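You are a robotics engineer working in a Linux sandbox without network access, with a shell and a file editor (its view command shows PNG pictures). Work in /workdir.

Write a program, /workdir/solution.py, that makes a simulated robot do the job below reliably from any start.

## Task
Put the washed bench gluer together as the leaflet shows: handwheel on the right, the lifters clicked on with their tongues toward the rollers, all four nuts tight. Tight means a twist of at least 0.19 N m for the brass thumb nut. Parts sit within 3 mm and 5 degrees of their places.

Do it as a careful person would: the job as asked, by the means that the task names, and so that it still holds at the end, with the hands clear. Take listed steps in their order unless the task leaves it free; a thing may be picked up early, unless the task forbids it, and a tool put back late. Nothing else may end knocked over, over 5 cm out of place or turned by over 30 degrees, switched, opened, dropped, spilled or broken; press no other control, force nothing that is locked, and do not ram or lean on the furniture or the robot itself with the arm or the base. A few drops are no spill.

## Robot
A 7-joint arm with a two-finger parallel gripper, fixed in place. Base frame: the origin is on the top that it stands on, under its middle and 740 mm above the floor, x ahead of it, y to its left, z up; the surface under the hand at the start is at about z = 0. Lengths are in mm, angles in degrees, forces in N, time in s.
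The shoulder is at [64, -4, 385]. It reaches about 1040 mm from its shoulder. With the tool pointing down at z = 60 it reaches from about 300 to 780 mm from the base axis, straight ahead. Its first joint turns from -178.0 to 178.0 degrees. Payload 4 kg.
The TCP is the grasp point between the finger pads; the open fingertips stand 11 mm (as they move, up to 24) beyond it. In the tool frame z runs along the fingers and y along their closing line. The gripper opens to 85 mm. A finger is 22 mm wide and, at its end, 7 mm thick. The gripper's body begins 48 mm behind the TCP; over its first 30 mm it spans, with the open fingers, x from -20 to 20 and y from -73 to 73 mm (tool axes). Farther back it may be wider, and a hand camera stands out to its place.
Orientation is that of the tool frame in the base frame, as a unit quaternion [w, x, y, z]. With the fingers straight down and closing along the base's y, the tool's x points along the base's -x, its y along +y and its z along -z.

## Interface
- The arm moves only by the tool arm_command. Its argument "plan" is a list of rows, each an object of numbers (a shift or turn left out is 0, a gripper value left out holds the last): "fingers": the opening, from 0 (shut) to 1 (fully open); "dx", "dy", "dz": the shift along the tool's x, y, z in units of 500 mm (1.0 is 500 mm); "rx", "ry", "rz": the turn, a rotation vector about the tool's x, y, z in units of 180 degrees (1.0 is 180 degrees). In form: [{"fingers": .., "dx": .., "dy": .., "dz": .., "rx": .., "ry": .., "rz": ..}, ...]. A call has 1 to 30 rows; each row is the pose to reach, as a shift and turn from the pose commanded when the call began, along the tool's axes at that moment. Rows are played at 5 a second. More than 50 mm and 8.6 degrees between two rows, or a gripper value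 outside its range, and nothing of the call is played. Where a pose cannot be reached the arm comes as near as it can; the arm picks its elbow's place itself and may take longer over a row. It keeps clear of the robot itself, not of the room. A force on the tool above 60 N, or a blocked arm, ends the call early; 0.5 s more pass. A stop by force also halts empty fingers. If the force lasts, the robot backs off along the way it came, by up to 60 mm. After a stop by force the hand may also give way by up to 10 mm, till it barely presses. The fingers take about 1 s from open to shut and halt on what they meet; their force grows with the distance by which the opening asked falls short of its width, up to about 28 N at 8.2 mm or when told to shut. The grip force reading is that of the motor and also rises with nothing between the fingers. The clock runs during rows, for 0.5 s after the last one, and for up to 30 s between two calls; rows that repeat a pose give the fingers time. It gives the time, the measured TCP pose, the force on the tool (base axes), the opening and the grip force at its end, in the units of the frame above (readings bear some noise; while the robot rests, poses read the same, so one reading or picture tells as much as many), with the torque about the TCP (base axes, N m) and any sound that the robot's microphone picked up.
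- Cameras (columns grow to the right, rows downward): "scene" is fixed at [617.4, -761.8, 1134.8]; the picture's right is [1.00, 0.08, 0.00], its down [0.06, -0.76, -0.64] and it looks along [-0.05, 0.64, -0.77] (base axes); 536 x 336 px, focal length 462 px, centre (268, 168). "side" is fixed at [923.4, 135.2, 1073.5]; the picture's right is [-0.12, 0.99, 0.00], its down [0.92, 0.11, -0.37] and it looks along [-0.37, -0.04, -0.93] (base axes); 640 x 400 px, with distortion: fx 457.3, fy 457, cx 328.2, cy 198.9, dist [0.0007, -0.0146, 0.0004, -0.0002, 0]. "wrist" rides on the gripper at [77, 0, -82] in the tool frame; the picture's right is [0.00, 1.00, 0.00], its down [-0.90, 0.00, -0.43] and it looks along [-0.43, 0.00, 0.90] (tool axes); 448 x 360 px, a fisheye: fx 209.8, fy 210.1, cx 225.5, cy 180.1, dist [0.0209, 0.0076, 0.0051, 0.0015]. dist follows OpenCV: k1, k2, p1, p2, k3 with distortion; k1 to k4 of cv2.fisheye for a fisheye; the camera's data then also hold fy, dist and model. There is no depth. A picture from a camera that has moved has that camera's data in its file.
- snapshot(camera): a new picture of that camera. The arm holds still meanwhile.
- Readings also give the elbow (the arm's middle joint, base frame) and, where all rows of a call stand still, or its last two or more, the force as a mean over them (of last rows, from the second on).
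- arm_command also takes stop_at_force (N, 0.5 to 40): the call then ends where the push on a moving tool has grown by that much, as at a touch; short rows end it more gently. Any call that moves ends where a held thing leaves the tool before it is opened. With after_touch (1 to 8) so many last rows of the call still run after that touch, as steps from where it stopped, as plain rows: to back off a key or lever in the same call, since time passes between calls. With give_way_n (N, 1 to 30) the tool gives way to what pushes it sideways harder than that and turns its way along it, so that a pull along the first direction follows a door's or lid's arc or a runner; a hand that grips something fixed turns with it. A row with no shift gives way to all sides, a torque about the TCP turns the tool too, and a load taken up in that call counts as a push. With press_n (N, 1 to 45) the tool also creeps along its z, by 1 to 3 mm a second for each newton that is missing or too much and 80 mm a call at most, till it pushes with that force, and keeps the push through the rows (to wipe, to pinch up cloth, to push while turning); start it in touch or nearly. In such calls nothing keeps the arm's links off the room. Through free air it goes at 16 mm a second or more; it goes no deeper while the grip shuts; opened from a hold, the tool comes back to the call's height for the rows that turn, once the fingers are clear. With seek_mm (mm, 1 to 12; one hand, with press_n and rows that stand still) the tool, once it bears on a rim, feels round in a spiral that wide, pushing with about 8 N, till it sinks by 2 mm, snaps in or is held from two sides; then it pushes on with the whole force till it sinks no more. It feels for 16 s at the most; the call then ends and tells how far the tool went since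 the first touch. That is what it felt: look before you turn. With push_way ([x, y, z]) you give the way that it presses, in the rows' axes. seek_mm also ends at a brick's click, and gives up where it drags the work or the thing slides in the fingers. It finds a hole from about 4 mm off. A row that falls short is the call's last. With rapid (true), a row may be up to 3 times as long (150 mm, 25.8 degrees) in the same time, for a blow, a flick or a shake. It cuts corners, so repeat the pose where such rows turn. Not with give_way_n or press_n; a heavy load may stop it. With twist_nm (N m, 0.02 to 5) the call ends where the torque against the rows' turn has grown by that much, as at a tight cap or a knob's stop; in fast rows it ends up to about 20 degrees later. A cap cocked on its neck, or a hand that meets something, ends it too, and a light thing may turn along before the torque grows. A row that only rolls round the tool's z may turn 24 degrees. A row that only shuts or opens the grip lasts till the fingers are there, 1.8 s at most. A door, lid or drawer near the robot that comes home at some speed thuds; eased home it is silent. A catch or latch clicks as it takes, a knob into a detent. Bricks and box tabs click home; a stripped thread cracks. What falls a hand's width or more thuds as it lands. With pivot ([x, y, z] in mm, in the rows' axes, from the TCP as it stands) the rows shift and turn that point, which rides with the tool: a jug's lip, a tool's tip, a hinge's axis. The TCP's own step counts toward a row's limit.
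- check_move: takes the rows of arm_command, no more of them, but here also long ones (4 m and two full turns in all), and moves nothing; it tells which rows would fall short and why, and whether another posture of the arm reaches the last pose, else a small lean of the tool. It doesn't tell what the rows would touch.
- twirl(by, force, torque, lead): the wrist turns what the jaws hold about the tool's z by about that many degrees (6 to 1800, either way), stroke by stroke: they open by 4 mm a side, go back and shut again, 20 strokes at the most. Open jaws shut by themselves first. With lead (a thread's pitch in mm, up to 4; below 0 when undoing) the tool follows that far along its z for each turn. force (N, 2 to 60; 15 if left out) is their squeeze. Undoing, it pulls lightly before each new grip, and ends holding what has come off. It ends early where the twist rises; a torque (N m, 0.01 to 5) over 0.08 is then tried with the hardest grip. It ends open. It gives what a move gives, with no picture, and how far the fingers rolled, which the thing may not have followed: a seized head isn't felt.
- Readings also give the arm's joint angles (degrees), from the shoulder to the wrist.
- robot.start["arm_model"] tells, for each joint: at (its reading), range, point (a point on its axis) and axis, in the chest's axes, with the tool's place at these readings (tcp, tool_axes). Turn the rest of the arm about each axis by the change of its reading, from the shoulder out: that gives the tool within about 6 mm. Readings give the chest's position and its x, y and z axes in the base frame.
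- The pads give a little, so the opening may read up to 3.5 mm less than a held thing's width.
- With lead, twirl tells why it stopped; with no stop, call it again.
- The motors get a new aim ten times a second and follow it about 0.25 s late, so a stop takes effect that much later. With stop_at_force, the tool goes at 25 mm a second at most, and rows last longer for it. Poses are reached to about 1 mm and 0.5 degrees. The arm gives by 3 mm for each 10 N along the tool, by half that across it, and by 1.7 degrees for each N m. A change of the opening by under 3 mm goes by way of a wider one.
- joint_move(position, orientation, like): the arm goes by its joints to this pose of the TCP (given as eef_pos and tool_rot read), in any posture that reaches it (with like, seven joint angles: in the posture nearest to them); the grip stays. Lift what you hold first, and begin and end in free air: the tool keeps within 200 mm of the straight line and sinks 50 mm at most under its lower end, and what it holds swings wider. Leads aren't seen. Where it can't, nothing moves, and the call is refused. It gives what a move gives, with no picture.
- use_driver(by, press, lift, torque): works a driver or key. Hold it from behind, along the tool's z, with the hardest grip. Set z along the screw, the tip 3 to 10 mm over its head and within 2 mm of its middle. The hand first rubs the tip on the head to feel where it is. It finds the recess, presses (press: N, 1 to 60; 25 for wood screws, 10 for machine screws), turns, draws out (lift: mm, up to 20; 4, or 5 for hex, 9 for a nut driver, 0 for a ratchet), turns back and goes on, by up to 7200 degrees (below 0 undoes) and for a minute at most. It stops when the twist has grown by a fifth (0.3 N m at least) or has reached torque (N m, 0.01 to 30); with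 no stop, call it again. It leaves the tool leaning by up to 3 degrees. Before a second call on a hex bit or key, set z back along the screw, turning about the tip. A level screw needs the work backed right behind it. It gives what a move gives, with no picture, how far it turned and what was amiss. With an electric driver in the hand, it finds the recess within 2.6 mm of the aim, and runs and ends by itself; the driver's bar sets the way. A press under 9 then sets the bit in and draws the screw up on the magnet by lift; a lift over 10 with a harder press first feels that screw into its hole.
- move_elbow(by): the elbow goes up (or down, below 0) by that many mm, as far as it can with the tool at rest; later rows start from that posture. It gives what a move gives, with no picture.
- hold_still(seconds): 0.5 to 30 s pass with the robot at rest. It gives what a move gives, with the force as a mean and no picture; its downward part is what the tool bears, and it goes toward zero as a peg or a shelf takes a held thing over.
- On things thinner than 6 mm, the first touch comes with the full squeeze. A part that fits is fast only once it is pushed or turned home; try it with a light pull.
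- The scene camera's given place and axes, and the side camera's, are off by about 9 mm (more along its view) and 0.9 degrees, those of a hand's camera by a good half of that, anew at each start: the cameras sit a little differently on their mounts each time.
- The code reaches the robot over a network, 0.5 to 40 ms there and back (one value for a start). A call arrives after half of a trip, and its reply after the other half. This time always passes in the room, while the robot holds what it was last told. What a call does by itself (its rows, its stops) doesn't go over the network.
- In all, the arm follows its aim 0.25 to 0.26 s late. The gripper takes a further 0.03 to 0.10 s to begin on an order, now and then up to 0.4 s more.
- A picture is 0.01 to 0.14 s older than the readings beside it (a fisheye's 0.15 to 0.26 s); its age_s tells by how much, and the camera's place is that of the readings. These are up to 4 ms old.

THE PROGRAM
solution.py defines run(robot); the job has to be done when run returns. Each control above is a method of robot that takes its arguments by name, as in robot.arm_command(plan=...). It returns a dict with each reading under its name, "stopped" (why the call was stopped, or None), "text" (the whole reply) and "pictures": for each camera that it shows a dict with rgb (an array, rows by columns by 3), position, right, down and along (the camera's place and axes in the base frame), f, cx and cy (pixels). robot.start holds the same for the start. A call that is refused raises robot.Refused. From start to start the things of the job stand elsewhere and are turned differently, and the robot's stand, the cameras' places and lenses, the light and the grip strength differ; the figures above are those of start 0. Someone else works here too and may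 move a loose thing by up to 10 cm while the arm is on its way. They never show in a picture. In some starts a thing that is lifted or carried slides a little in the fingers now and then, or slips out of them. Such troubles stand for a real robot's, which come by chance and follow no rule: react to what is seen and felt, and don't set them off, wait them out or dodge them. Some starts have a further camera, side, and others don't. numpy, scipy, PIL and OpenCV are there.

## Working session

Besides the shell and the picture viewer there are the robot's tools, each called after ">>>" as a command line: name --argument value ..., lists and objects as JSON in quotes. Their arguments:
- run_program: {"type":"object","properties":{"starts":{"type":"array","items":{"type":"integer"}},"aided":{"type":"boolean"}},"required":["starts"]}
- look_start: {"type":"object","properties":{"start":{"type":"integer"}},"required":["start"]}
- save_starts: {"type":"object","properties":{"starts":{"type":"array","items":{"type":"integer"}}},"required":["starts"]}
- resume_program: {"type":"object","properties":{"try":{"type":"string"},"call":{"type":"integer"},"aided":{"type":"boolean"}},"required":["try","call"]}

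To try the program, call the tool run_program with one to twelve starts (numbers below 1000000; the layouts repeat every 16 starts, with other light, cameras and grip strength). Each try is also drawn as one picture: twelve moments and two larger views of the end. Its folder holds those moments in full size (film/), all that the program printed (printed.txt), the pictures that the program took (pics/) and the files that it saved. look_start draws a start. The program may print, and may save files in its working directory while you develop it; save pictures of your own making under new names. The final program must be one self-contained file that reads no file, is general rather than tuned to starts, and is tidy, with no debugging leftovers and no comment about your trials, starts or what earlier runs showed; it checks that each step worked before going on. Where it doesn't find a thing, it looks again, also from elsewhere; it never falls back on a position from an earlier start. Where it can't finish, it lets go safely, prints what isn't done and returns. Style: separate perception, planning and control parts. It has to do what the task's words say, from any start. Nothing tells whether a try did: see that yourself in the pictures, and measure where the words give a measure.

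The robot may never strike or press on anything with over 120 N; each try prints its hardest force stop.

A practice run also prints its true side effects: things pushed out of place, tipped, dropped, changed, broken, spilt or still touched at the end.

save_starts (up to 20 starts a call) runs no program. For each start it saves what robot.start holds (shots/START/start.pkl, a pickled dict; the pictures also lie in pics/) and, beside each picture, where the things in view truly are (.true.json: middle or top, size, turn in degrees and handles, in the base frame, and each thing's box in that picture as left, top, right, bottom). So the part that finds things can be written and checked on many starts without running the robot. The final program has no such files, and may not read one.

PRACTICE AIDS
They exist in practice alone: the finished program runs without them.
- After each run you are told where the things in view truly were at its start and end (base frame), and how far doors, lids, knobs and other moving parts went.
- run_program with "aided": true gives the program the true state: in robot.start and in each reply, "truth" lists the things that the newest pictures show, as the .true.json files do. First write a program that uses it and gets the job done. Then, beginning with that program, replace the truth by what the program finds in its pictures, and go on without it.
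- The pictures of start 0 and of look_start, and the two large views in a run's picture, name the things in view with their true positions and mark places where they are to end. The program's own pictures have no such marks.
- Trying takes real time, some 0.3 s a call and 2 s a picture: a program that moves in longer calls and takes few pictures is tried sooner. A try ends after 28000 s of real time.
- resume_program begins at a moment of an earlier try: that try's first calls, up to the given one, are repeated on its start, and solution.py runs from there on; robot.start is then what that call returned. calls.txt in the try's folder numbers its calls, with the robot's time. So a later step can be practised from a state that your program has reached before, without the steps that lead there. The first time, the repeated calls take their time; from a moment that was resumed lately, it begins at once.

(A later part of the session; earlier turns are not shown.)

```bash
cd /workdir && cat src/h_grasp.py src/i_control.py
```

```text
def spun(kind, T, angles):
    """T turned about the thing's own axis of symmetry, counted from where its y axis is level."""
    if kind.spin is None:
        return [T]
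    up = T[2, :3]
    level = np.degrees(np.arctan2(-up[1], up[2]) if kind.spin is X else np.arctan2(up[1], up[0]))
    return [T @ pose(R=turn_about(kind.spin, level + a)) for a in angles]


def poses_like(kind, T):
    """The poses in which a thing looks and fits as it does at T."""
    return [U for twin in kind.twins for U in spun(kind, T @ twin, range(-180, 180, 15))]


class Hold:
    """A way to take a thing: the tool's pose in the thing's frame, and the thing's pose in the shut hand."""

    HOVER = 70.0

    def __init__(self, thing, grip, grasp, in_hand, cost):
        self.thing, self.grip, self.grasp, self.in_hand, self.cost = thing, grip, grasp, in_hand, cost
        self.opening = None

    @property
    def tool(self):
        return self.thing.T @ self.grasp

    def backed(self, by):
        return self.tool @ pose(-by * Z)

    @property
    def pads(self):
        return (fingertip(self.grip.width) - 6) * Z

    def shut_at(self, tool):
        """Allows for the tool having shut a little off its aim; across the pads the fingers put that right."""
        off = inverse(tool @ pose(self.pads)) @ self.tool @ pose(self.pads)
        slip = pose(off[:3, 3] * (1, 0, 1), turn(rotvec_of(off[:3, :3]) * Y))
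        self.in_hand = pose(self.pads) @ slip @ pose(-self.pads) @ self.in_hand

    def eased(self, goal):
        """A pose on the bench, tipped on its edge so that the tool leans less; let go there, the thing settles at goal."""
        pointing = goal[:3, :3] @ self.in_hand[2, :3]
        if self.thing.kind.spin is X or degrees_apart(pointing, -Z) < 35:
            return goal
        ahead, middle = unit(pointing * (1, 1, 0)), apply(goal, self.thing.kind.middle)
        feet = apply(goal, self.thing.shape.corners)
        edge = max(feet[feet[:, 2] < feet[:, 2].min() + 0.6], key=lambda p: p @ ahead)
        by = min(np.degrees(np.arctan2((edge - middle) @ ahead, middle[2])) - 18, degrees_apart(pointing, -Z) - 35)
        return pose(edge, turn_about(np.cross(Z, ahead), np.clip(by, 0, 35))) @ pose(-edge) @ goal

    @property
    def load(self):
        return self.thing.shape, self.in_hand


def holds_of(thing, reach, askews=(0,)):
    """The holds that the arm reaches, the best first: square to the thing, over its middle, and deep.

    askews: angles by which the pads may lean against the faces; the thing then tips into line as they shut.
    """
    found = []
    for T, grip, side in itertools.product(spun(thing.kind, thing.T, range(-90, 90, 15)), thing.kind.grips, (1, -1)):
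        closing = side * grip.axis
        down = max((s * a for a in np.eye(3) for s in (1, -1) if a @ closing == 0), key=lambda a: -T[2, :3] @ a)
        if -T[2, :3] @ down < 0.55 or (thing.kind.spin is X and down[0]):
            continue
        along, half = np.cross(closing, down), np.abs(down) @ grip.half
        deepest = min(2 * half - 2.5, 24.0)
        depths = np.linspace(deepest, grip.least, int(np.clip((deepest - grip.least) / 1.5, 0, 7)) + 1)
        for tilt, askew in itertools.product(range(-50, 51, 10), (0,) if thing.kind.spin is X else askews):
            R = turn_about(closing, tilt) @ np.c_[along, closing, down]
            sin, cos = np.sin(np.radians(tilt)), np.cos(np.radians(tilt))
            tips = grip.centre + np.sign(tilt) * 8 * ramp(abs(tilt), 5, 35) * cos * along - (half + 11 * abs(sin)) * down
            back, lopsided = pose(-fingertip(grip.width) * Z), turn_about(along, askew) @ R
            tool = T @ pose(tips + deepest * down, lopsided) @ back
            lean = degrees_apart(tool[:3, 2], -Z)
            cost = max(reach.strain(tool), reach.strain(tool @ pose(-Hold.HOVER * Z)), reach.strain(shifted(tool, 45 * Z)))
            cost += grip.cost + 0.1 * lean + 0.05 * abs(tilt) + 0.7 * abs(askew)
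            cost += sum(8 * ramp(angle_between(tool, missed), 45, 0) for missed in thing.missed_from)
            if lean > 56 or not np.isfinite(cost):
                continue
            for shift, depth in itertools.product(grip.shifts, depths):
                if depth - grip.width / 2 * np.sin(np.radians(abs(askew))) >= grip.least - 2:
                    at = tips + shift * along + depth * down
                    found.append(Hold(thing, grip, inverse(thing.T) @ T @ pose(at, lopsided) @ back, inverse(pose(at, R) @ back),
                                      cost + 0.12 * abs(shift) + 4 * (1 - depth / deepest)))
    return sorted(found, key=lambda hold: hold.cost)


class Planner:
    """Chooses how to take a thing so that it can be put on its seat, or put down where that becomes possible."""

    RELEASE_PLAY, MOST_LEAN = 5.0, 55.0

    def __init__(self, reach, scene):
        self.reach, self.scene = reach, scene

    def space(self, *without):
        return Space(self.reach, self.scene.things(*without), 0.0)

    def can_take(self, hold, space, margin):
        """Whether the hand gets in, shuts and lifts without touching anything else.  Sets the hold's opening."""
        width, tool = hold.grip.width, hold.tool
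        if any(space.arm_room(shifted(tool, rise * Z), width, 4.0) < margin for rise in (0, 20, 45)):
            return False
        for opening in np.minimum(width + np.array([16.0, 12.0, 8.0]), Arm.FULL_OPENING):
            if (gap(hand_shape(opening), tool, hold.thing, 4.0) > 1.5
                    and all(space.arm_room(hold.backed(by), opening, 4.0) >= margin for by in (0, 15, 35, hold.HOVER))):
                hold.opening = opening
                return True
        return False

    def placing(self, hold, goals, lean, rise, space, release_at=lambda goal: goal):
        """The best of the goal poses at which the hand can put the thing down from above and let go, with its cost."""
        options = []
        for goal in (T for T in goals if T[2, :3] @ hold.in_hand[2, :3] < 0.05):
            tool = release_at(goal) @ inverse(hold.in_hand)
            tilt = degrees_apart(tool[:3, 2], -Z)
            if tilt < lean + 2:
                options.append((0.1 * tilt + max(self.reach.strain(tool), self.reach.strain(shifted(tool, rise * Z))),
                                len(options), goal, tool))
        for cost, _, goal, tool in sorted(o for o in options if np.isfinite(o[0]))[:8]:
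            least = 3.5
            for up, play in itertools.product((0, 12, 30, rise), (0, self.RELEASE_PLAY)):
                if least >= 1.2:
                    least = min(least, space.arm_room(shifted(tool, up * Z), hold.grip.width + play, 3.5) + 0.15 * play)
            if least >= 1.2:
                return cost + ramp(least, 3.5, 1.2), goal
        return np.inf, None

    def to_seat(self, thing, seat, *gone):
        """A hold and the goal pose that take a thing straight to its seat, or None."""
        space, holds = self.space(thing, *gone), holds_of(thing, self.reach)
        goals, placings = poses_like(seat.kind, self.scene.frame.T @ seat.place), {}
        for margin in (3.0, 1.2):
            best, least = None, np.inf
            for hold in itertools.takewhile(lambda h: h.cost < least - 0.3, holds):
                key = (hold.in_hand.round(1) + 0.0).tobytes()
                if key not in placings:
                    placings[key] = self.placing(hold, goals, seat.lean, seat.entry + 30, space)
                cost, goal = placings[key]
                if hold.cost + cost < least and self.can_take(hold, space, margin):
                    best, least = (hold, goal), hold.cost + cost
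            if best:
                return best
        return None

    def bare_spots(self, thing):
        """Bare spots within easy reach, the best first: well inside the bench, with room for the thing and the hand."""
        need, space, costs = np.linalg.norm(thing.shape.high - thing.shape.low) / 2, self.space(), []
        for spot, room in self.scene.bare:
            radius = np.linalg.norm((spot - self.reach.shoulder)[:2])
            if room > 0.3 * need + 20 and 270 < radius < 740:
                gaps = {t: t.shape.clearance(apply(inverse(t.T), [spot + 6 * Z]))[0] for t in space.things}
                cost = (10 * ramp(min(room, *gaps.values()) - need, 45, -need / 2) + 6 * ramp(min(gaps[t] for t in space.tall), 110, 50)
                        + 15 * ramp(space.link_gaps(pose(spot, Reach.DOWN)).min(), 70, 0) + abs(radius - 470) / 40
                        + 10 * ramp(self.scene.inland(spot), 115, 45) + np.linalg.norm(spot - thing.middle) / 100)
                costs.append((cost, len(costs), spot))
        return [spot for _, _, spot in sorted(costs)]

    def resting_places(self, thing, lie, space):
        """For a few bare spots that are well apart, the turns in which a thing would lie free there."""
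        kind, taken = thing.kind, []
        yaws = (0,) if kind.spin is Z and abs(kind.lies[lie][2, 2]) > 0.5 else range(0, 360, 30)
        for spot in self.bare_spots(thing):
            if len(taken) < 8 and all(np.linalg.norm(spot - other) > 50 for other in taken):
                poses = (flat_pose(*spot[:2], 0, yaw) @ kind.lying(kind.lies[lie]) for yaw in yaws)
                if free := [T for T in poses if all(gap(kind.shape, T, t, 20.0) > 15 for t in space.things)]:
                    taken.append(spot)
                    yield free

    def suits(self, hold, lie):
        """Whether the hand would keep off the bench while it sets the thing down in this way of lying."""
        kind = hold.thing.kind
        goals = np.array(poses_like(kind, kind.lies[lie]))
        tools = (hold.eased(goal) @ inverse(hold.in_hand) for goal in goals[goals[:, 2, :3] @ hold.in_hand[2, :3] < 0.05])
        return any(degrees_apart(T[:3, 2], -Z) < self.MOST_LEAN and apply(T, hand_shape(hold.grip.width).corners)[:, 2].min() > 1.3
                   for T in tools)

    def bench_placings(self, holds, places, space):
        """For each of the places, the first of the holds that can set its thing down there; the handiest first."""
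        found = []
        for goals in (poses_like(holds[0].thing.kind, T) for T in places):
            placings = ((*self.placing(hold, goals, self.MOST_LEAN, 45, space, hold.eased), hold) for hold in holds)
            found += itertools.islice(((c + h.cost, h, goal) for c, goal, h in placings if goal is not None), 1)
        return [option[1:] for option in sorted(found, key=lambda option: option[0])]

    def leads_on(self, thing, goal, lie, seat):
        """Whether a thing put down at goal could go on from there: to its seat, or to a better way of lying."""
        kind, space = thing.kind, self.space(thing)
        if lie == 0:
            return seat is None or self.to_seat(Thing(kind, goal), seat, thing) is not None
        better = [i for i, T in enumerate(kind.lies) if T[2, 2] > kind.lies[lie][2, 2] + 0.5]
        return any(self.suits(h, i) and self.can_take(h, space, 1.5) for h in holds_of(Thing(kind, goal), self.reach) for i in better)

    def to_bench(self, thing, seat=None, held=None):
        """A hold and a goal pose that put a thing down on bare bench, as near upright as can be, or None."""
        kind, space = thing.kind, self.space(thing)
        can_take = functools.cache(lambda hold, margin: hold is held or self.can_take(hold, space, margin))

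        def uprightness(lie):
            return round(kind.lies[lie][2, 2])

        def likeness(lie):
            return max(T[2] @ (*thing.T[2, :3], 0) for T in poses_like(kind, kind.lies[lie]))

        lies = sorted(range(len(kind.lies)), key=lambda lie: (uprightness(lie), likeness(lie)), reverse=True)
        for askews, margin in (((0,), 1.5), ((0, -8, 8, -16, 16, -25, 25), 0.6)):
            holds = [held] if held else holds_of(thing, self.reach, askews)
            for _, equals in itertools.groupby(lies, uprightness):
                first = None
                for lie in equals:
                    fitting = list(itertools.islice((h for h in holds if self.suits(h, lie) and can_take(h, margin)), 24))
                    choices = (choice for places in (self.resting_places(thing, lie, space) if fitting else ())
                               for choice in self.bench_placings(fitting, places, space)[:12 if lie else 3])
                    for hold, goal in itertools.islice(choices, 24):
                        if self.leads_on(thing, goal, lie, seat):
                            return hold, goal
                        first = first or (hold, goal)
                if first:
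                    return first
        return None

    def way_out(self, hold):
        """Shifts that lift a thing clear: straight up, or first out from under what overhangs it."""
        thing, space = hold.thing, self.space(hold.thing)
        near = [(t, min(gap(thing.shape, thing.T, t, 4.0), 3.0)) for t in space.things if gap(thing.shape, thing.T, t, 90.0) < 90]

        def spare(way):
            corners = [np.zeros(3), *way, way[-1] + 45 * Z]
            steps = np.vstack([np.linspace(a, b, int(np.linalg.norm(b - a) / 6) + 2)[1:] for a, b in zip(corners, corners[1:])])
            least = 0.0
            for d in steps:
                gained = 0.3 * max(np.abs(d).sum() - 6, 0)
                least = min([least, space.arm_room(shifted(hold.tool, d), hold.grip.width, 2.0) - 1.0]
                            + [gap(thing.shape, shifted(thing.T, d), t, 4.0) - min(at_rest + gained, 3.0) for t, at_rest in near])
                if least < -6:
                    break
            return least

        aside = [far * turn_about(Z, bearing)[:, 0] for far in (12, 25, 50) for bearing in range(0, 360, 30)]
        best, most = None, -np.inf
        for way in [[45 * Z]] + [[4 * Z, 4 * Z + d, 45 * Z + d] for d in aside]:
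            left = spare(way)
            if left > most + 0.5:
                best, most = way, left
            if most > -1.0:
                break
        return best

    def way_round(self, hold, start, end):
        """Low tool poses between start and end that take a small part round the gluer rather than across it."""
        frame, space = self.scene.frame.T, self.space()
        a, b = (apply(inverse(frame) @ T @ hold.in_hand, hold.thing.kind.middle)[:2] for T in (start, end))
        low, high = FRAME.shape.low[:2] - 30, FRAME.shape.high[:2] + 35

        @functools.cache
        def tool_at(*spot):
            heights = np.arange(min(start[2, 3], end[2, 3]), 180, 20)
            tools = (shifted(end, frame[:3, :3] @ (*(spot - b), z - end[2, 3])) for z in heights)
            return next((T for T in tools if self.reach.strain(T) < 5 and space.arm_room(T, hold.grip.width, 15.0, hold.load) > 14), None)

        def risk(way):
            total = 0.0
            for p, q in zip([a, *way], [*way, b]):
                P = np.linspace(p, q, 30)
                over, in_front = np.mean(((P > low + 25) & (P < high - 25)).all(1)), np.mean(P[:, 1] < low[1] + 25)
                total += 30 + np.linalg.norm(np.subtract(q, p)) * (1 + 8 * over + in_front)
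            return total

        corners = list(itertools.product(*zip(low, high)))
        gates = [[], [(low[0], b[1])], [(high[0], b[1])], [(b[0], low[1])], [(b[0], high[1])]]
        ways = [[*rest, *gate] for gate in gates for n in range(3) for rest in itertools.permutations(corners, n)]
        return next([tool_at(*p) for p in way] for way in sorted(ways, key=risk) if all(tool_at(*p) is not None for p in way))

    def in_the_way(self, thing):
        """A loose part that lies on top of the thing, or None."""
        for other in self.scene.loose:
            if other is not thing and other.kind in PARTS and other.middle[2] > thing.middle[2]:
                if min(gap(thing.shape, shifted(thing.T, rise * Z), other, 1.0) for rise in (4, 8, 14, 22)) < -1.5:
                    return other
        return None


# ===================================================================== control

class Arm:
    """Moves the robot, and keeps its newest readings."""

    FULL_OPENING, CLEAR_HEIGHT, ELBOW_ASTRAY = 85.0, 390.0, 225.0

    def __init__(self, robot):
        self.robot, self.reach, self.sounds = robot, Reach(robot.start), []
        self.note(robot.start)

    def note(self, reply):
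        w, x, y, z = reply["tool_rot"]
        self.T = pose(reply["eef_pos"], Rotation.from_quat([x, y, z, w]).as_matrix())
        self.opening, self.force = reply["gripper_width"], np.array(reply["force"])
        self.reply, self.stopped = reply, reply["stopped"]
        self.sounds += re.findall(r"snap|pop", str(reply.get("heard")))

    @property
    def clicked(self):
        return self.sounds[-1:] == ["snap"]

    def call(self, control, **arguments):
        try:
            self.note(getattr(self.robot, control)(**arguments))
        except self.robot.Refused as refusal:
            raise Trouble(f"the robot refused {control}: {refusal}") from None

    def rows(self, poses, opening=None):
        plan, spin = [], np.zeros(3)
        for T in poses:
            step = inverse(self.T) @ T
            short = rotvec_of(step[:3, :3])
            spin = min(short, short - 2 * np.pi * unit(short), key=lambda r: np.linalg.norm(r - spin))
            values = np.r_[step[:3, 3] / 500, spin / np.pi]
            plan.append(dict(zip(("dx", "dy", "dz", "rx", "ry", "rz"), map(float, values))))
            if opening is not None:
                plan[-1]["fingers"] = float(np.clip(opening / self.FULL_OPENING, 0, 1))
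        return plan

    def can_follow(self, path):
        """Asks the robot whether it would get through these poses."""
        keep = np.unique(np.linspace(0, len(path) - 1, 30).round().astype(int))
        try:
            return not self.robot.check_move(plan=self.rows([path[i] for i in keep])).get("would fall short")
        except self.robot.Refused:
            return True

    def follow(self, path, speed=45.0, opening=None, **options):
        """Goes through the poses at speed (mm a row), starting and stopping softly.  False if it was stopped."""
        path = [self.T] + list(path)
        rate = min(8.0, speed / 3)
        effort = np.cumsum([0] + [max(distance(A, B) / speed, angle_between(A, B) / rate, 1e-6)
                                  for A, B in zip(path, path[1:])])
        calls = int(effort[-1] / 20) + 1
        for start in np.arange(calls) * effort[-1] / calls:
            count = int(effort[-1] / calls + 1) + (4 if speed > 8 else 0)
            pace = np.minimum(np.minimum(np.arange(count) + 1, (count - np.arange(count)) * 0.7), 3 if speed > 8 else 0.7)
            marks = np.interp(start + np.cumsum(pace) / pace.sum() * effort[-1] / calls, effort, np.arange(len(path)))
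            poses = [between(path[i], path[i + 1], m - i) for m in marks for i in [min(int(m), len(path) - 2)]]
            self.call("arm_command", plan=self.rows(poses, opening), **options)
            if self.stopped or distance(self.T, poses[-1]) > 12:
                return False
        return True

    def feel(self, T, force, speed=4.0):
        """Goes straight to T, or until it touches something.  False if it did."""
        return self.follow([T], speed, stop_at_force=force)

    def settle(self, T, tolerance, tries=4):
        """Corrects the pose by small steps till the readings are within tolerance."""
        for _ in range(tries):
            if distance(self.T, T) < tolerance and angle_between(self.T, T) < 0.3:
                break
            self.call("arm_command", plan=self.rows([between(self.T, T, 0.5), between(self.T, T, 0.85)]))

    def press(self, force, seek=None):
        """Pushes straight down with a force; with seek it first feels round for the way in."""
        options = {"seek_mm": seek} if seek else {}
        self.call("arm_command", plan=[{}] * 3, press_n=force, push_way=(-self.T[2, :3]).tolist(), **options)

    def rub(self, shift, force):
        """Shifts aside and back while pushing down, so that a part slips off a ledge that it has caught on."""
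        plan = self.rows([shifted(self.T, share * shift) for share in (0, 0, 0, 0.5, 1, 1, 1, 0.5, 0.2, 0.2)])
        self.call("arm_command", plan=plan, press_n=force, push_way=(-self.T[2, :3]).tolist())

    def twirl(self, by, torque):
        """Screws on with the hardest grip, and ends open.  True if the twist rose to torque."""
        self.call("twirl", by=float(np.clip(by, 6, 1800)), force=60, torque=torque, lead=THREAD_PITCH)
        return "twist" in str(self.stopped)

    def wrench(self, by, torque):
        """Rolls slowly with the hardest grip, which may slip, then opens and goes back.  True if the twist rose to torque."""
        start, opening = self.T, self.opening
        self.set_fingers(0)
        self.call("arm_command", plan=[{"rz": by / 180 * (i + 1) / 30} for i in range(30)], twist_nm=torque)
        firm = "torque" in str(self.stopped)
        self.set_fingers(opening)
        self.follow([start])
        self.settle(start, 0.7, 2)
        return firm

    def set_fingers(self, opening):
        self.call("arm_command", plan=self.rows([self.T] * 3, opening))

    def elbow_off(self):
        return np.linalg.norm(self.reach.elbow(self.T) - self.reply["elbow"])

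    def raise_elbow(self, allowed=60.0):
        """Brings the elbow back over the arm, since the plans count on that."""
        if allowed < self.elbow_off() < self.ELBOW_ASTRAY:
            self.call("move_elbow", by=float(max(self.reach.elbow(self.T)[2] - self.reply["elbow"][2], 0) + 5))

    def go_along(self, path, space, speed, opening):
        """Follows a path in stretches, between which the elbow is raised.  False if the elbow would not keep clear."""
        while path:
            count = space.stretch(self.reply["joint angles"], [self.T] + path)
            if not count and self.elbow_off() > 20.0:
                self.raise_elbow(20.0)
                count = space.stretch(self.reply["joint angles"], [self.T] + path)
            if not count and self.elbow_off() > 45.0 or self.elbow_off() > self.ELBOW_ASTRAY:
                return False
            count = max(count, 1)
            *_, guess = self.reach.drifting_elbows(self.reply["joint angles"], [self.T] + path[:count])  # dev
            if not self.follow(path[:count], speed, opening):
                raise Trouble(f"the arm stopped on its way: {self.stopped}")
            log("elbow", count, len(path), "miss", np.linalg.norm(guess - self.reply["elbow"]), "off", self.elbow_off(), "room", space.link_gaps(self.T, np.array(self.reply["elbow"])), "q", np.round(self.reply["joint angles"]))
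            path = path[count:]
            self.raise_elbow(20.0 if path else 60.0)
        return True

    def unwind(self, B):
        """Changes to the elbow-up posture, high over everything, and ends above B."""
        here, there = self.reach.coordinates(self.T), self.reach.coordinates(B)
        height = self.CLEAR_HEIGHT
        if here[2] < height:
            self.follow([self.reach.pose_at(np.r_[here[:2], z, here[3:]]) for z in np.linspace(here[2], height, 8)[1:]])
        if self.T[2, 3] < height - 40:
            raise Trouble("the arm cannot rise to change its posture")
        T = self.reach.pose_at((there[0], np.clip(there[1], 380, 600), height, 0, 0, there[5]))
        x, y, z, w = map(float, Rotation.from_matrix(T[:3, :3]).as_quat())
        self.call("joint_move", position=T[:3, 3].tolist(), orientation=[w, x, y, z], like=self.reach.joints(T).tolist())

    def travel(self, B, space, opening, load=None, speed=45.0):
        """Goes to B through free room.  With a load the grip stays as it is."""
        self.raise_elbow()
        for tries_left in (3, 2, 1, 0):
            path = space.route(self.T, B, max(opening, self.opening), load, self.reply["joint angles"][6])
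            if path is None:
                raise Trouble("there is no free way for the hand")
            unwound = tries_left < 3 and self.elbow_off() < 60.0
            if self.can_follow(path):
                if self.go_along(path, space, speed, None if load else opening):
                    return
            elif unwound:
                break
            if tries_left:
                self.unwind(B)
        raise Trouble("the place is out of the arm's reach")

    def picture(self, camera="wrist"):
        self.call("hold_still", seconds=0.6)
        return self.robot.snapshot(camera=camera)["pictures"][camera]
```

```bash
cd /workdir && cat src/j_eyes.py
```

```text
class Eyes:
    """Takes the hand camera to where it is needed, and keeps the scene up to date."""

    SURVEY = (((-200, 50), (-170, -130), (170, -130), (200, 50)), ((380, 50), (370, -110), (-370, -110), (-380, 50)),
              ((-550, 50), (-540, -110), (540, -110), (550, 50)), ((0, -250), (0, 150)))

    def __init__(self, arm, scene):
        self.arm, self.scene = arm, scene
        self.mount, self.offset, self.tone, self.overviews = np.eye(4), np.zeros(3), None, []

    def view(self):
        view = View(self.arm.picture(), self.arm.opening, self.tone)
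        view.correct(self.mount, self.offset)
        return view

    def look(self, target, span, level=0.0, wish=None):
        """A view of target from about span away, or None.  The hand keeps above level."""
        space = Space(self.arm.reach, self.scene.things(), level)
        for T in itertools.islice(space.viewpoints(target, span, self.arm.T, wish), 3):
            with contextlib.suppress(Trouble):
                self.arm.travel(T, space, Arm.FULL_OPENING)
                return self.view()
        return None

    def find_station(self):
        """Finds the frame and the leaflet behind it, from high above."""
        start = [View(p, self.arm.opening if name == "wrist" else None) for name, p in self.arm.robot.start["pictures"].items()]
        around = [turn_about(Z, bearing) @ (480, 0, 0) for bearing in (0, 40, 80, -40, -80)]
        for place in [T[:3, 3] for T in guess_frames(start, (300, 0), 800)] + around:
            view = self.look(place, 450, 270.0)
            frame = view and find_frame(view, place)
            if frame:
                break
        else:
            raise Trouble("the gluer's frame is nowhere to be seen")
        self.tone, self.scene.frame = bench_tone_around(view, frame), frame
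        self.scene.fixed.append(frame)
        views = [view]
        for x in (0, -250, 250):
            views += filter(None, [self.look(apply(frame.T, (x, 270, 120)), 380, 270.0)])
            leaflet = find_leaflet(views, frame)
            if leaflet and leaflet.score > 0.3:
                break
        if leaflet:
            self.scene.fixed.append(leaflet)
        return self.calibrate(views, leaflet)

    def calibrate(self, views, leaflet):
        """Measures the frame's pose and the camera's mounting from several sides.  Returns all views taken."""
        frame, offsets = self.scene.frame, []
        sightings = [Thing(FRAME, frame.T, view=frame.view)]
        side = 1 if self.arm.reach.coordinates(self.arm.T)[5] > 0 else -1
        for lean, roll in ((0, 125), (0, 50), (-25, 50), (-25, -50), (0, -50), (0, -125)):
            view = self.look(apply(frame.T, 30 * Z), 240, 0.0, (lean, side * roll))
            if view:
                views.append(view)
                offsets.append(self.arm.T[:3, 3] - apply(view.given, inverse(CAMERA_MOUNT)[:3, 3]))
                self.offset = np.median(offsets, 0)
                sighting = sight_frame(view, frame.T)
                if sighting.score > 0.55:
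                    sightings.append(sighting)
                self.mount, frame.T = solve_mount(sightings, self.offset)
        if len(sightings) < 4:
            raise Trouble("the frame cannot be measured")
        for view in views:
            view.bench = self.tone
            view.__dict__.pop("paints", None)
            view.correct(self.mount, self.offset)
        if leaflet:
            leaflet.T = max(leaflet, find_leaflet(views[:3], frame) or leaflet, key=lambda t: t.score).T
        return views

    def survey(self, views, kinds, fallen=False):
        """Looks over the bench in widening rings till all things of these kinds are known."""
        frame = self.scene.frame
        for number, ring in enumerate(self.SURVEY):
            if any(self.scene.missing(kind) > 0 for kind in kinds):
                views += filter(None, [self.look(apply(frame.T, (x, y, 0)), 270) for x, y in ring])
                self.scene.discover(views, frame.T @ pose(-30 * Y), (min(400 + 150 * number, 600), 330), fallen)
        return views

    def overlook(self):
        """Takes pictures of the gluer from two sides, and keeps them to tell later what has changed."""
        side = 1 if self.arm.reach.coordinates(self.arm.T)[5] > 0 else -1
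        views = [self.look(apply(self.scene.frame.T, 50 * Z), 240, wish=(0, roll * side)) for roll in (75, -75)]
        self.overviews = list(filter(None, views))

    def look_again(self, before):
        """A new view from where an earlier one was taken, or None."""
        with contextlib.suppress(Trouble):
            self.arm.travel(before.tool, Space(self.arm.reach, self.scene.things(), 0.0), Arm.FULL_OPENING)
            self.arm.settle(before.tool, 0.6)
            return self.view()
        return None

    def search(self, kind, point):
        """Looks for a thing that has fallen onto the gluer, or lies askew near a point."""
        known, middle = self.scene.things(), apply(self.scene.frame.T, 50 * Z)
        pairs = [(before, after) for before in self.overviews[::-1] for after in [self.look_again(before)] if after]
        views = [after for _, after in pairs]
        votes = [paint_votes(kind, after, known, changes(before, after, middle)) for before, after in pairs]
        place, support = Volume(views, votes, middle - (170, 170, 47), middle + (170, 170, 80), 6.0, known).best_place(20.0)
        log("search", kind.name, apply(inverse(self.scene.frame.T), place), support)
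        for roll in (0, 110, -110):
            for view in filter(None, [self.look(place, 160, wish=(0, roll))]):
                views.append(view)
                votes.append(paint_votes(kind, view, known))
        dump(kind=kind, pairs=pairs, views=views, known=known, place=place, frame=self.scene.frame)
        self.scene.discover(views, flat_pose(*place[:2]), (150, 150), fallen=True)
        if self.scene.missing(kind, Scene.CERTAIN) > 0:
            found = fit_anyhow(kind, place, views, votes, known)
            log("found", found.score, found.middle, found.T[2, :3])
            for view in views[2:]: show(view, [found], f"f{views.index(view)}")  # dev
            if not overlaps(found, self.scene.loose):
                self.scene.add(found)

    def find_lost(self, kind, point):
        """Looks for a thing that was lost over a point."""
        self.inspect(point)
        if self.scene.missing(kind, Scene.CERTAIN) > 0:
            self.search(kind, point)

    def inspect(self, point):
        """Looks closely at a place, for things in any way of lying."""
        view = self.look(point, 190)
        if view:
            self.scene.review(view)
            self.scene.discover([view], flat_pose(*point[:2]), (170, 170), fallen=True)

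    def locate(self, kind):
        """The loose things of a kind; if none is trusted, it looks at the doubtful places and then everywhere."""
        def known(trust=Scene.SURE):
            return [t for t in self.scene.loose if t.kind is kind and t.trust >= trust]
        for attempt in range(2):
            hints = sorted((t for t in self.scene.hints if t.kind is kind), key=lambda t: -t.score)
            while hints and not known():
                place = hints[0].middle
                self.inspect(place)
                hints = [t for t in hints if np.linalg.norm(t.middle - place) > 60]
            if known():
                return known()
            self.scene.hints = [t for t in self.scene.hints if t.kind is not kind]
            if not attempt:
                self.survey([], [kind], fallen=True)
        if not known(-np.inf):
            raise Trouble(f"no {kind.name} is to be seen")
        return known(-np.inf)
```

```bash
cd /workdir && cat src/k_job.py
```

```text
class Hand:
    """Takes things, carries them and puts them down, and knows what it holds."""

    EMPTY = 1.0

    def __init__(self, arm, eyes, planner):
        self.arm, self.eyes, self.planner, self.scene = arm, eyes, planner, eyes.scene
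        self.hold, self.parted_at, self.doubts = None, np.zeros(3), 0

    @property
    def held_pose(self):
        return self.arm.T @ self.hold.in_hand

    def tool_for(self, goal, rise=0.0):
        return shifted(goal @ inverse(self.hold.in_hand), rise * Z)

    def height_over(self, goal):
        middle = self.hold.thing.kind.middle
        return (apply(self.held_pose, middle) - apply(goal, middle))[2]

    def grips(self, grip):
        return max(grip.width - 3.5, self.EMPTY) < self.arm.opening < grip.width + 3.0

    def approach(self, thing, plan):
        """Hovers over a thing and plans anew till a close look bears the plan out.  Returns plan's hold and goal."""
        choice = plan(thing)
        for _ in range(4):
            if choice is None:
                return None, None
            hold, before = choice[0], thing.T
            self.arm.travel(hold.backed(hold.HOVER), self.planner.space(), Arm.FULL_OPENING)
            view = self.eyes.view()
            self.scene.review(view)
            self.scene.discover([view], flat_pose(*thing.middle[:2]), (150, 150), thing not in self.scene.loose)
            if thing not in self.scene.loose:
                raise Trouble(f"the {thing.kind.name} is no longer where it was")
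            log("hover", thing.kind.name, thing.middle, "moved", distance(before, thing.T), angle_between(before, thing.T), "score", thing.score)
            if (distance(before, thing.T) < 5 and angle_between(before, thing.T) < 5
                    and self.planner.can_take(hold, self.planner.space(thing), 1.0)):
                return choice
            choice = plan(thing)
        raise Trouble(f"the {thing.kind.name} cannot be made out")

    def take(self, hold):
        """Goes down from over the thing, shuts the fingers on it and lifts it."""
        arm, thing = self.arm, hold.thing
        arm.follow([hold.backed(hold.HOVER - 10)], 6.0, hold.opening)
        if arm.feel(hold.backed(12), 6.0, 5.0):
            arm.feel(hold.tool, 4.0, 3.0)
        short = (inverse(hold.tool) @ arm.T)[2, 3]
        log("short", short, arm.stopped) if abs(short) > 2.5 else None
        if abs(short) < 2.5 or not arm.stopped:
            arm.settle(hold.tool, 1.0, 2)
        if distance(arm.T, hold.tool) < 3.0:
            hold.shut_at(arm.T)
            arm.set_fingers(0)
            log("grip", arm.opening, hold.grip.width, "off", apply(inverse(arm.T), hold.tool[:3, 3]), "force", arm.reply["grip_force"])
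            if self.grips(hold.grip):
                return self.lift(hold)
            arm.set_fingers(hold.opening)
        arm.follow([hold.backed(hold.HOVER)], 12.0)
        thing.missed_from.append(hold.tool)
        self.eyes.inspect(thing.middle)
        raise Trouble(f"the fingers missed the {thing.kind.name}")

    def lift(self, hold):
        """Lifts what the fingers have shut on; if it does not come along as it should, puts it back."""
        arm, thing = self.arm, hold.thing
        path = [arm.T] + [shifted(arm.T, d) for d in self.planner.way_out(hold)]
        log("way out", path[-1][:3, 3] - path[0][:3, 3]) if len(path) > 2 else None
        self.scene.loose.remove(thing)
        self.hold = hold
        for T in path[1:]:
            if not arm.follow([T], 8.0 if T is path[-1] else 4.0):
                break
        try:
            self.check()
        except Trouble:
            if arm.opening > self.EMPTY:
                arm.follow(path[-2::-1], 2.0, stop_at_force=4.0)
                self.let_go(hold.opening)
                self.eyes.inspect(thing.middle)
            raise

    def check(self):
        """Makes sure that the thing is still held, and measures how it sits in the fingers."""
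        hold = self.hold
        view = self.eyes.view()
        found = fit_held(hold.thing.kind, hold.in_hand, hold.pads, view, self.scene.things())
        show(view, [Thing(hold.thing.kind, view.tool @ hold.in_hand), found])
        log("held", found.score, "w", self.arm.opening, "force", self.arm.force)
        if not self.grips(hold.grip) or found.score < 0.3 - 0.08 * self.doubts:
            self.doubts += self.grips(hold.grip)
            raise Trouble(f"the {hold.thing.kind.name} is not in the fingers as it was taken")
        hold.in_hand = inverse(view.tool) @ found.T

    def carry(self, goal, rise):
        """Takes the thing to a height over its goal."""
        hold, end = self.hold, self.tool_for(goal, rise)
        for T in (self.planner.way_round(hold, self.arm.T, end) if hold.thing.shape.radius < 60 else []) + [end]:
            self.arm.travel(T, self.planner.space(), hold.grip.width, hold.load, 30.0)

    def lower(self, seat, goal):
        """Lets the part down into its guides by touch, feeling for them if need be.  True if it went in."""
        def is_in(within):
            return self.grips(self.hold.grip) and (self.height_over(goal) < seat.stop + within or self.arm.clicked)

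        arm = self.arm
        for aside in seat.asides:
            aim = shifted(goal, aside * self.scene.frame.T[:3, 0])
            above = self.tool_for(aim, seat.entry + 4)
            if arm.feel(above, 5.0, 5.0):
                arm.settle(above, 0.5, 2)
                if len(seat.asides) == 1 or arm.feel(self.tool_for(aim, seat.entry - 6), 2.5, 1.0):
                    arm.feel(self.tool_for(aim, seat.stop - 4), 5.0, 2.0)
            log("down", (apply(self.held_pose, seat.kind.middle) - apply(goal, seat.kind.middle)) @ self.scene.frame.T[:3, :3], arm.sounds[-1:])
            if self.height_over(goal) < seat.entry - 10 or not self.grips(self.hold.grip):
                break
        if not is_in(2.5) and self.grips(self.hold.grip):
            arm.press(9.0, 3.0)
            log("seek", (apply(self.held_pose, seat.kind.middle) - apply(goal, seat.kind.middle)) @ self.scene.frame.T[:3, :3])
        return is_in(4.8)

    def let_go(self, opening=None):
        """Opens the fingers a little and draws the hand up."""
        hold, self.hold, self.parted_at = self.hold, None, self.held_pose[:3, 3]
        self.arm.set_fingers(opening or hold.grip.width + Planner.RELEASE_PLAY)
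        self.withdraw()

    def withdraw(self):
        self.arm.feel(shifted(self.arm.T, 30 * Z), 8.0, 5.0)
        self.arm.follow([shifted(self.arm.T, 30 * Z)], 15.0)

    def put_down(self, goal):
        """Sets the thing down on the bench, by touch."""
        release = self.hold.eased(goal)
        self.carry(release, 40)
        if self.arm.feel(self.tool_for(release, 10), 3.0, 4.0):
            self.arm.feel(self.tool_for(release, -6), 2.5, 1.5)
        log("put down at", self.height_over(release), self.arm.force, "eased", angle_between(goal, release), goal[2, :3])
        if self.arm.opening < self.EMPTY:
            raise Trouble(f"the {self.hold.thing.kind.name} slipped out")
        self.scene.loose.append(Thing(self.hold.thing.kind, goal))
        self.let_go()

    def empty(self):
        """After trouble: sets down what is held, or looks for it where it was lost."""
        if self.hold is None:
            return
        self.arm.call("hold_still", seconds=0.5)
        thing, place = self.hold.thing, self.held_pose[:3, 3] * (1, 1, 0)
        self.arm.feel(shifted(self.arm.T, max(140 - self.held_pose[2, 3], 10) * Z), 15.0, 5.0)
        if self.arm.opening > self.EMPTY:
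            thing.T = self.held_pose
            choice = self.planner.to_bench(thing, held=self.hold)
            if choice is None:
                raise Trouble(f"there is no room to put the {thing.kind.name} down")
            self.put_down(choice[1])
            place = choice[1][:3, 3]
        self.hold, self.parted_at = None, place
        self.eyes.find_lost(thing.kind, place)


class Job:
    """Fits the parts one by one, and checks each."""

    def __init__(self, robot):
        self.arm, self.scene = Arm(robot), Scene()
        self.eyes, self.planner = Eyes(self.arm, self.scene), Planner(self.arm.reach, self.scene)
        self.hand = Hand(self.arm, self.eyes, self.planner)
        self.todo, self.flaws = list(SEATS), []

    def get_to_know_bench(self):
        self.scene.map_bare_bench(self.eyes.survey(self.eyes.find_station(), PARTS))

    def choose(self, seat):
        """The handiest loose part for a seat."""
        def rank(t):
            return t.setbacks, self.planner.in_the_way(t) is not None, t.score < Scene.CERTAIN, distance(t.T, self.goal_of(seat))
        return min(self.eyes.locate(seat.kind), key=rank)

    def fetch(self, seat):
        """Gets a part for this seat into the hand, held so that it can be fitted.  Returns its goal pose."""
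        for _ in range(6):
            thing = self.choose(seat)
            thing.setbacks += 1
            cover = self.planner.in_the_way(thing)
            if not cover:
                hold, goal = self.hand.approach(thing, lambda t: self.planner.to_seat(t, seat))
                if hold:
                    self.hand.take(hold)
                    return goal
            hold, goal = self.hand.approach(cover or thing, lambda t: self.planner.to_bench(t, None if cover else seat))
            if not hold:
                self.eyes.inspect(thing.middle)
                raise Trouble(f"the fingers cannot get at the {(cover or thing).kind.name}")
            self.hand.take(hold)
            self.hand.put_down(goal)
            thing.setbacks -= 1
        raise Trouble(f"the {seat.kind.name} cannot be held as it needs to be")

    def insert(self, seat, goal):
        """Carries the held part over its seat and lets it down; if it will not go in, looks at it anew."""
        arm, hand = self.arm, self.hand
        for _ in range(3):
            hand.carry(goal, seat.entry + 25)
            hand.check()
            checkpoint(self, f"over{SEATS.index(seat)}", goal=goal)
            if hand.lower(seat, goal):
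                return
            arm.feel(shifted(arm.T, (seat.entry + 15 - min(hand.height_over(goal), seat.entry)) * Z), 15.0, 4.0)
        raise Trouble(f"the {seat.kind.name} will not go onto its seat")

    def release(self, seat, goal):
        """Pushes the part home where it needs that, and lets go of it."""
        if seat.kind is LIFTER and not self.arm.clicked:
            self.arm.press(10.0)
        if seat.kind in (BLOCK, STRAP):
            self.arm.rub(2.0 * unit(seat.place[0, 3] * self.scene.frame.T[:3, 0]), 6.0)
            log("rub", self.hand.height_over(goal))
        self.hand.let_go()
        self.arm.set_fingers(Arm.FULL_OPENING)

    def is_on(self, seat):
        """Looks whether a part sits on this seat.  One that sits wrongly there counts as loose again.

        A nut that sinks past the thread's start without being turned is upside down.
        """
        kind, goal, others = seat.kind, self.goal_of(seat), self.scene.things()
        target, views = apply(goal, kind.middle), []
        for roll, least, play in ((None, 0.58, 3.0), (70, 0.58, 3.0), (-70, 0.5, 4.0)):
            at_hand = roll is None and np.linalg.norm(self.arm.T[:3, 3] - target) < 130
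            views += filter(None, [self.eyes.view() if at_hand else self.eyes.look(target, 200, wish=roll and (0, roll))])
            found = fit_seated(kind, goal, views, others, np.arange(0, seat.stop + 1, 4.0))
            log("confirm", found.score, "rise", highest_rise(found, goal), angle_between(found.T, goal))
            show(views[-1], [Thing(kind, goal), found])
            if found.score > least and abs(highest_rise(found, goal) - seat.stop) < play:
                return True
        found = fit_seated(kind, goal, views, others, np.arange(0, seat.entry + 1, 4.0))
        if kind is NUT and highest_rise(found, goal) < seat.stop:
            found.T = found.T @ kind.turned(X, 180)
        if found.score > 0.55 and highest_rise(found, goal) > 0 and not overlaps(found, self.scene.loose):
            self.scene.loose.append(found)
        return False

    def goal_of(self, seat):
        return self.scene.frame.T @ seat.place

    def go_over(self, point, opening, rolls):
        """Puts the upright fingers' tips 30 mm over a point of the gluer, and returns the pose that would touch it."""
        tools = [pose(point, self.scene.frame.T[:3, :3] @ turn_about(Z, roll) @ Reach.DOWN) @ pose(-fingertip(opening) * Z)
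                 for roll in rolls]
        tool = min(tools, key=lambda T: self.arm.reach.strain(T) + angle_between(T, self.arm.T) / 90)
        self.arm.travel(shifted(tool, 30 * Z), self.planner.space(), opening)
        return tool

    def click_home(self, lifter):
        """Presses on a lifter's back with shut fingers."""
        tool = self.go_over(apply(lifter.T, LIFTER.shape.high * Z), 0.0, range(0, 360, 90))
        self.arm.feel(shifted(tool, -4 * Z), 10.0, 2.0)
        self.hand.withdraw()

    def screw_down(self, nut):
        """Runs a nut that sits on its thread down to the strap."""
        arm, width, height, stiff = self.arm, NUT.grips[0].width, 7.5, False
        self.go_over(nut.T[:3, 3] + (height + 2.5) * Z, width + 12, range(0, 360, 15))
        arm.raise_elbow(25.0)
        for _ in range(8):
            found = fit_seated(NUT, nut.T, [self.eyes.view()], self.scene.things(nut), (height, 0, 4, 8))
            if found.score > 0.4:
                height = max(found.T[2, 3] - nut.T[2, 3], 0)
            log("nut", found.score, height, stiff, arm.reply["elbow"])
            tool = pose(nut.T[:3, 3] + (height + 2.5 + fingertip(width)) * Z, turn_about(Z, yaw_of(arm.T)) @ Reach.DOWN)
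            if distance(arm.T, tool) > 4 and not arm.feel(tool, 5.0, 3.0):
                raise Trouble("the fingers do not get round a thumb nut")
            arm.settle(tool, 0.7, 2)
            if stiff and height < 2.0:
                return
            stiff = arm.twirl(height / THREAD_PITCH * 360 + 200, 0.13)
            height = max(height - arm.reply["fingers rolled"] / 360 * THREAD_PITCH, 0)
        raise Trouble("a thumb nut does not run down its thread")

    def tighten(self):
        """Turns the nut between the fingers on, stroke by stroke, then tests that it stands the twist asked for."""
        checkpoint(self, f"snug{len(self.scene.fitted)}")
        arm = self.arm
        arm.follow([arm.T @ pose(R=turn_about(Z, min(arm.reply["joint angles"][6] + 65, 0)))])
        for _ in range(3):
            for _ in range(4):
                arm.wrench(90, TIGHT_TWIST + 0.14)
            if arm.wrench(60, TIGHT_TWIST + 0.03):
                return
        self.flaws.append("a thumb nut may not be tight")

    def secure(self, seat, part):
        """Clicks on or screws down a part that sits on its seat."""
        if seat.kind is LIFTER and not self.arm.clicked:
            self.click_home(part)
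        if seat.kind is NUT:
            self.screw_down(part)
            self.tighten()
            self.hand.withdraw()

    def place(self, seat):
        """Gets a part onto its seat, trying anew after trouble."""
        for tries_left in range(7, -1, -1):
            goal = None
            try:
                self.hand.empty()
                goal = self.fetch(seat)
                self.arm.sounds.clear()
                self.insert(seat, goal)
                self.release(seat, goal)
            except Trouble as trouble:
                log("TROUBLE", trouble)
                if not tries_left:
                    raise
                with contextlib.suppress(Trouble):
                    self.hand.empty()
            near = np.linalg.norm((self.hand.parted_at - self.goal_of(seat)[:3, 3])[:2]) < 100
            if goal is not None and self.hand.hold is None and near and self.is_on(seat):
                return
        raise Trouble(f"the {seat.kind.name} does not stay on its seat")

    def fit(self, seat):
        self.hand.doubts = 0
        self.eyes.overlook()
        self.place(seat)
        part = Thing(seat.kind, self.goal_of(seat))
        self.scene.loose = [t for t in self.scene.loose if not overlaps(t, [part])]
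        self.scene.fitted.append(part)
        for tries_left in (2, 1, 0):
            try:
                self.secure(seat, part)
                return self.todo.remove(seat)
            except Trouble as trouble:
                log("TROUBLE", trouble)
                if not tries_left:
                    raise
                self.hand.withdraw()

    def look_over(self):
        """Checks from two sides that the parts in sight are all still in their places."""
        target = apply(self.scene.frame.T, 70 * Z)
        views = list(filter(None, [self.eyes.look(target, 220, wish=(0, roll)) for roll in (60, -60)]))
        for part in self.scene.fitted:
            others = self.scene.things(part)
            if evidence(part.shape, part.T, views, others)[2] > 0.5:
                found = fit_seated(part.kind, part.T, views, others)
                log("final", part.kind.name, found.score, highest_rise(found, part.T))
                if found.score < 0.35 or abs(highest_rise(found, part.T)) > 4.0:
                    self.flaws.append(f"a {part.kind.name} does not look in place")

    def stand_clear(self):
        """Sets down what is still held, and takes the hand up out of the way."""
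        with contextlib.suppress(Trouble):
            self.hand.empty()
        if self.hand.hold is None and self.arm.T[2, 3] < 220:
            with contextlib.suppress(Trouble):
                self.arm.feel(shifted(self.arm.T, (220 - self.arm.T[2, 3]) * Z), 10.0, 5.0)


def run(robot):
    job = Job(robot)
    try:
        job.get_to_know_bench()
        for seat in SEATS:
            job.fit(seat)
        job.look_over()
    except Trouble as trouble:
        job.flaws.append(f"{trouble}; still to fit: {', '.join(seat.kind.name for seat in job.todo)}")
    finally:
        job.stand_clear()
    print("Not done: " + "; ".join(job.flaws) if job.flaws else "The bench gluer is put together.")
```

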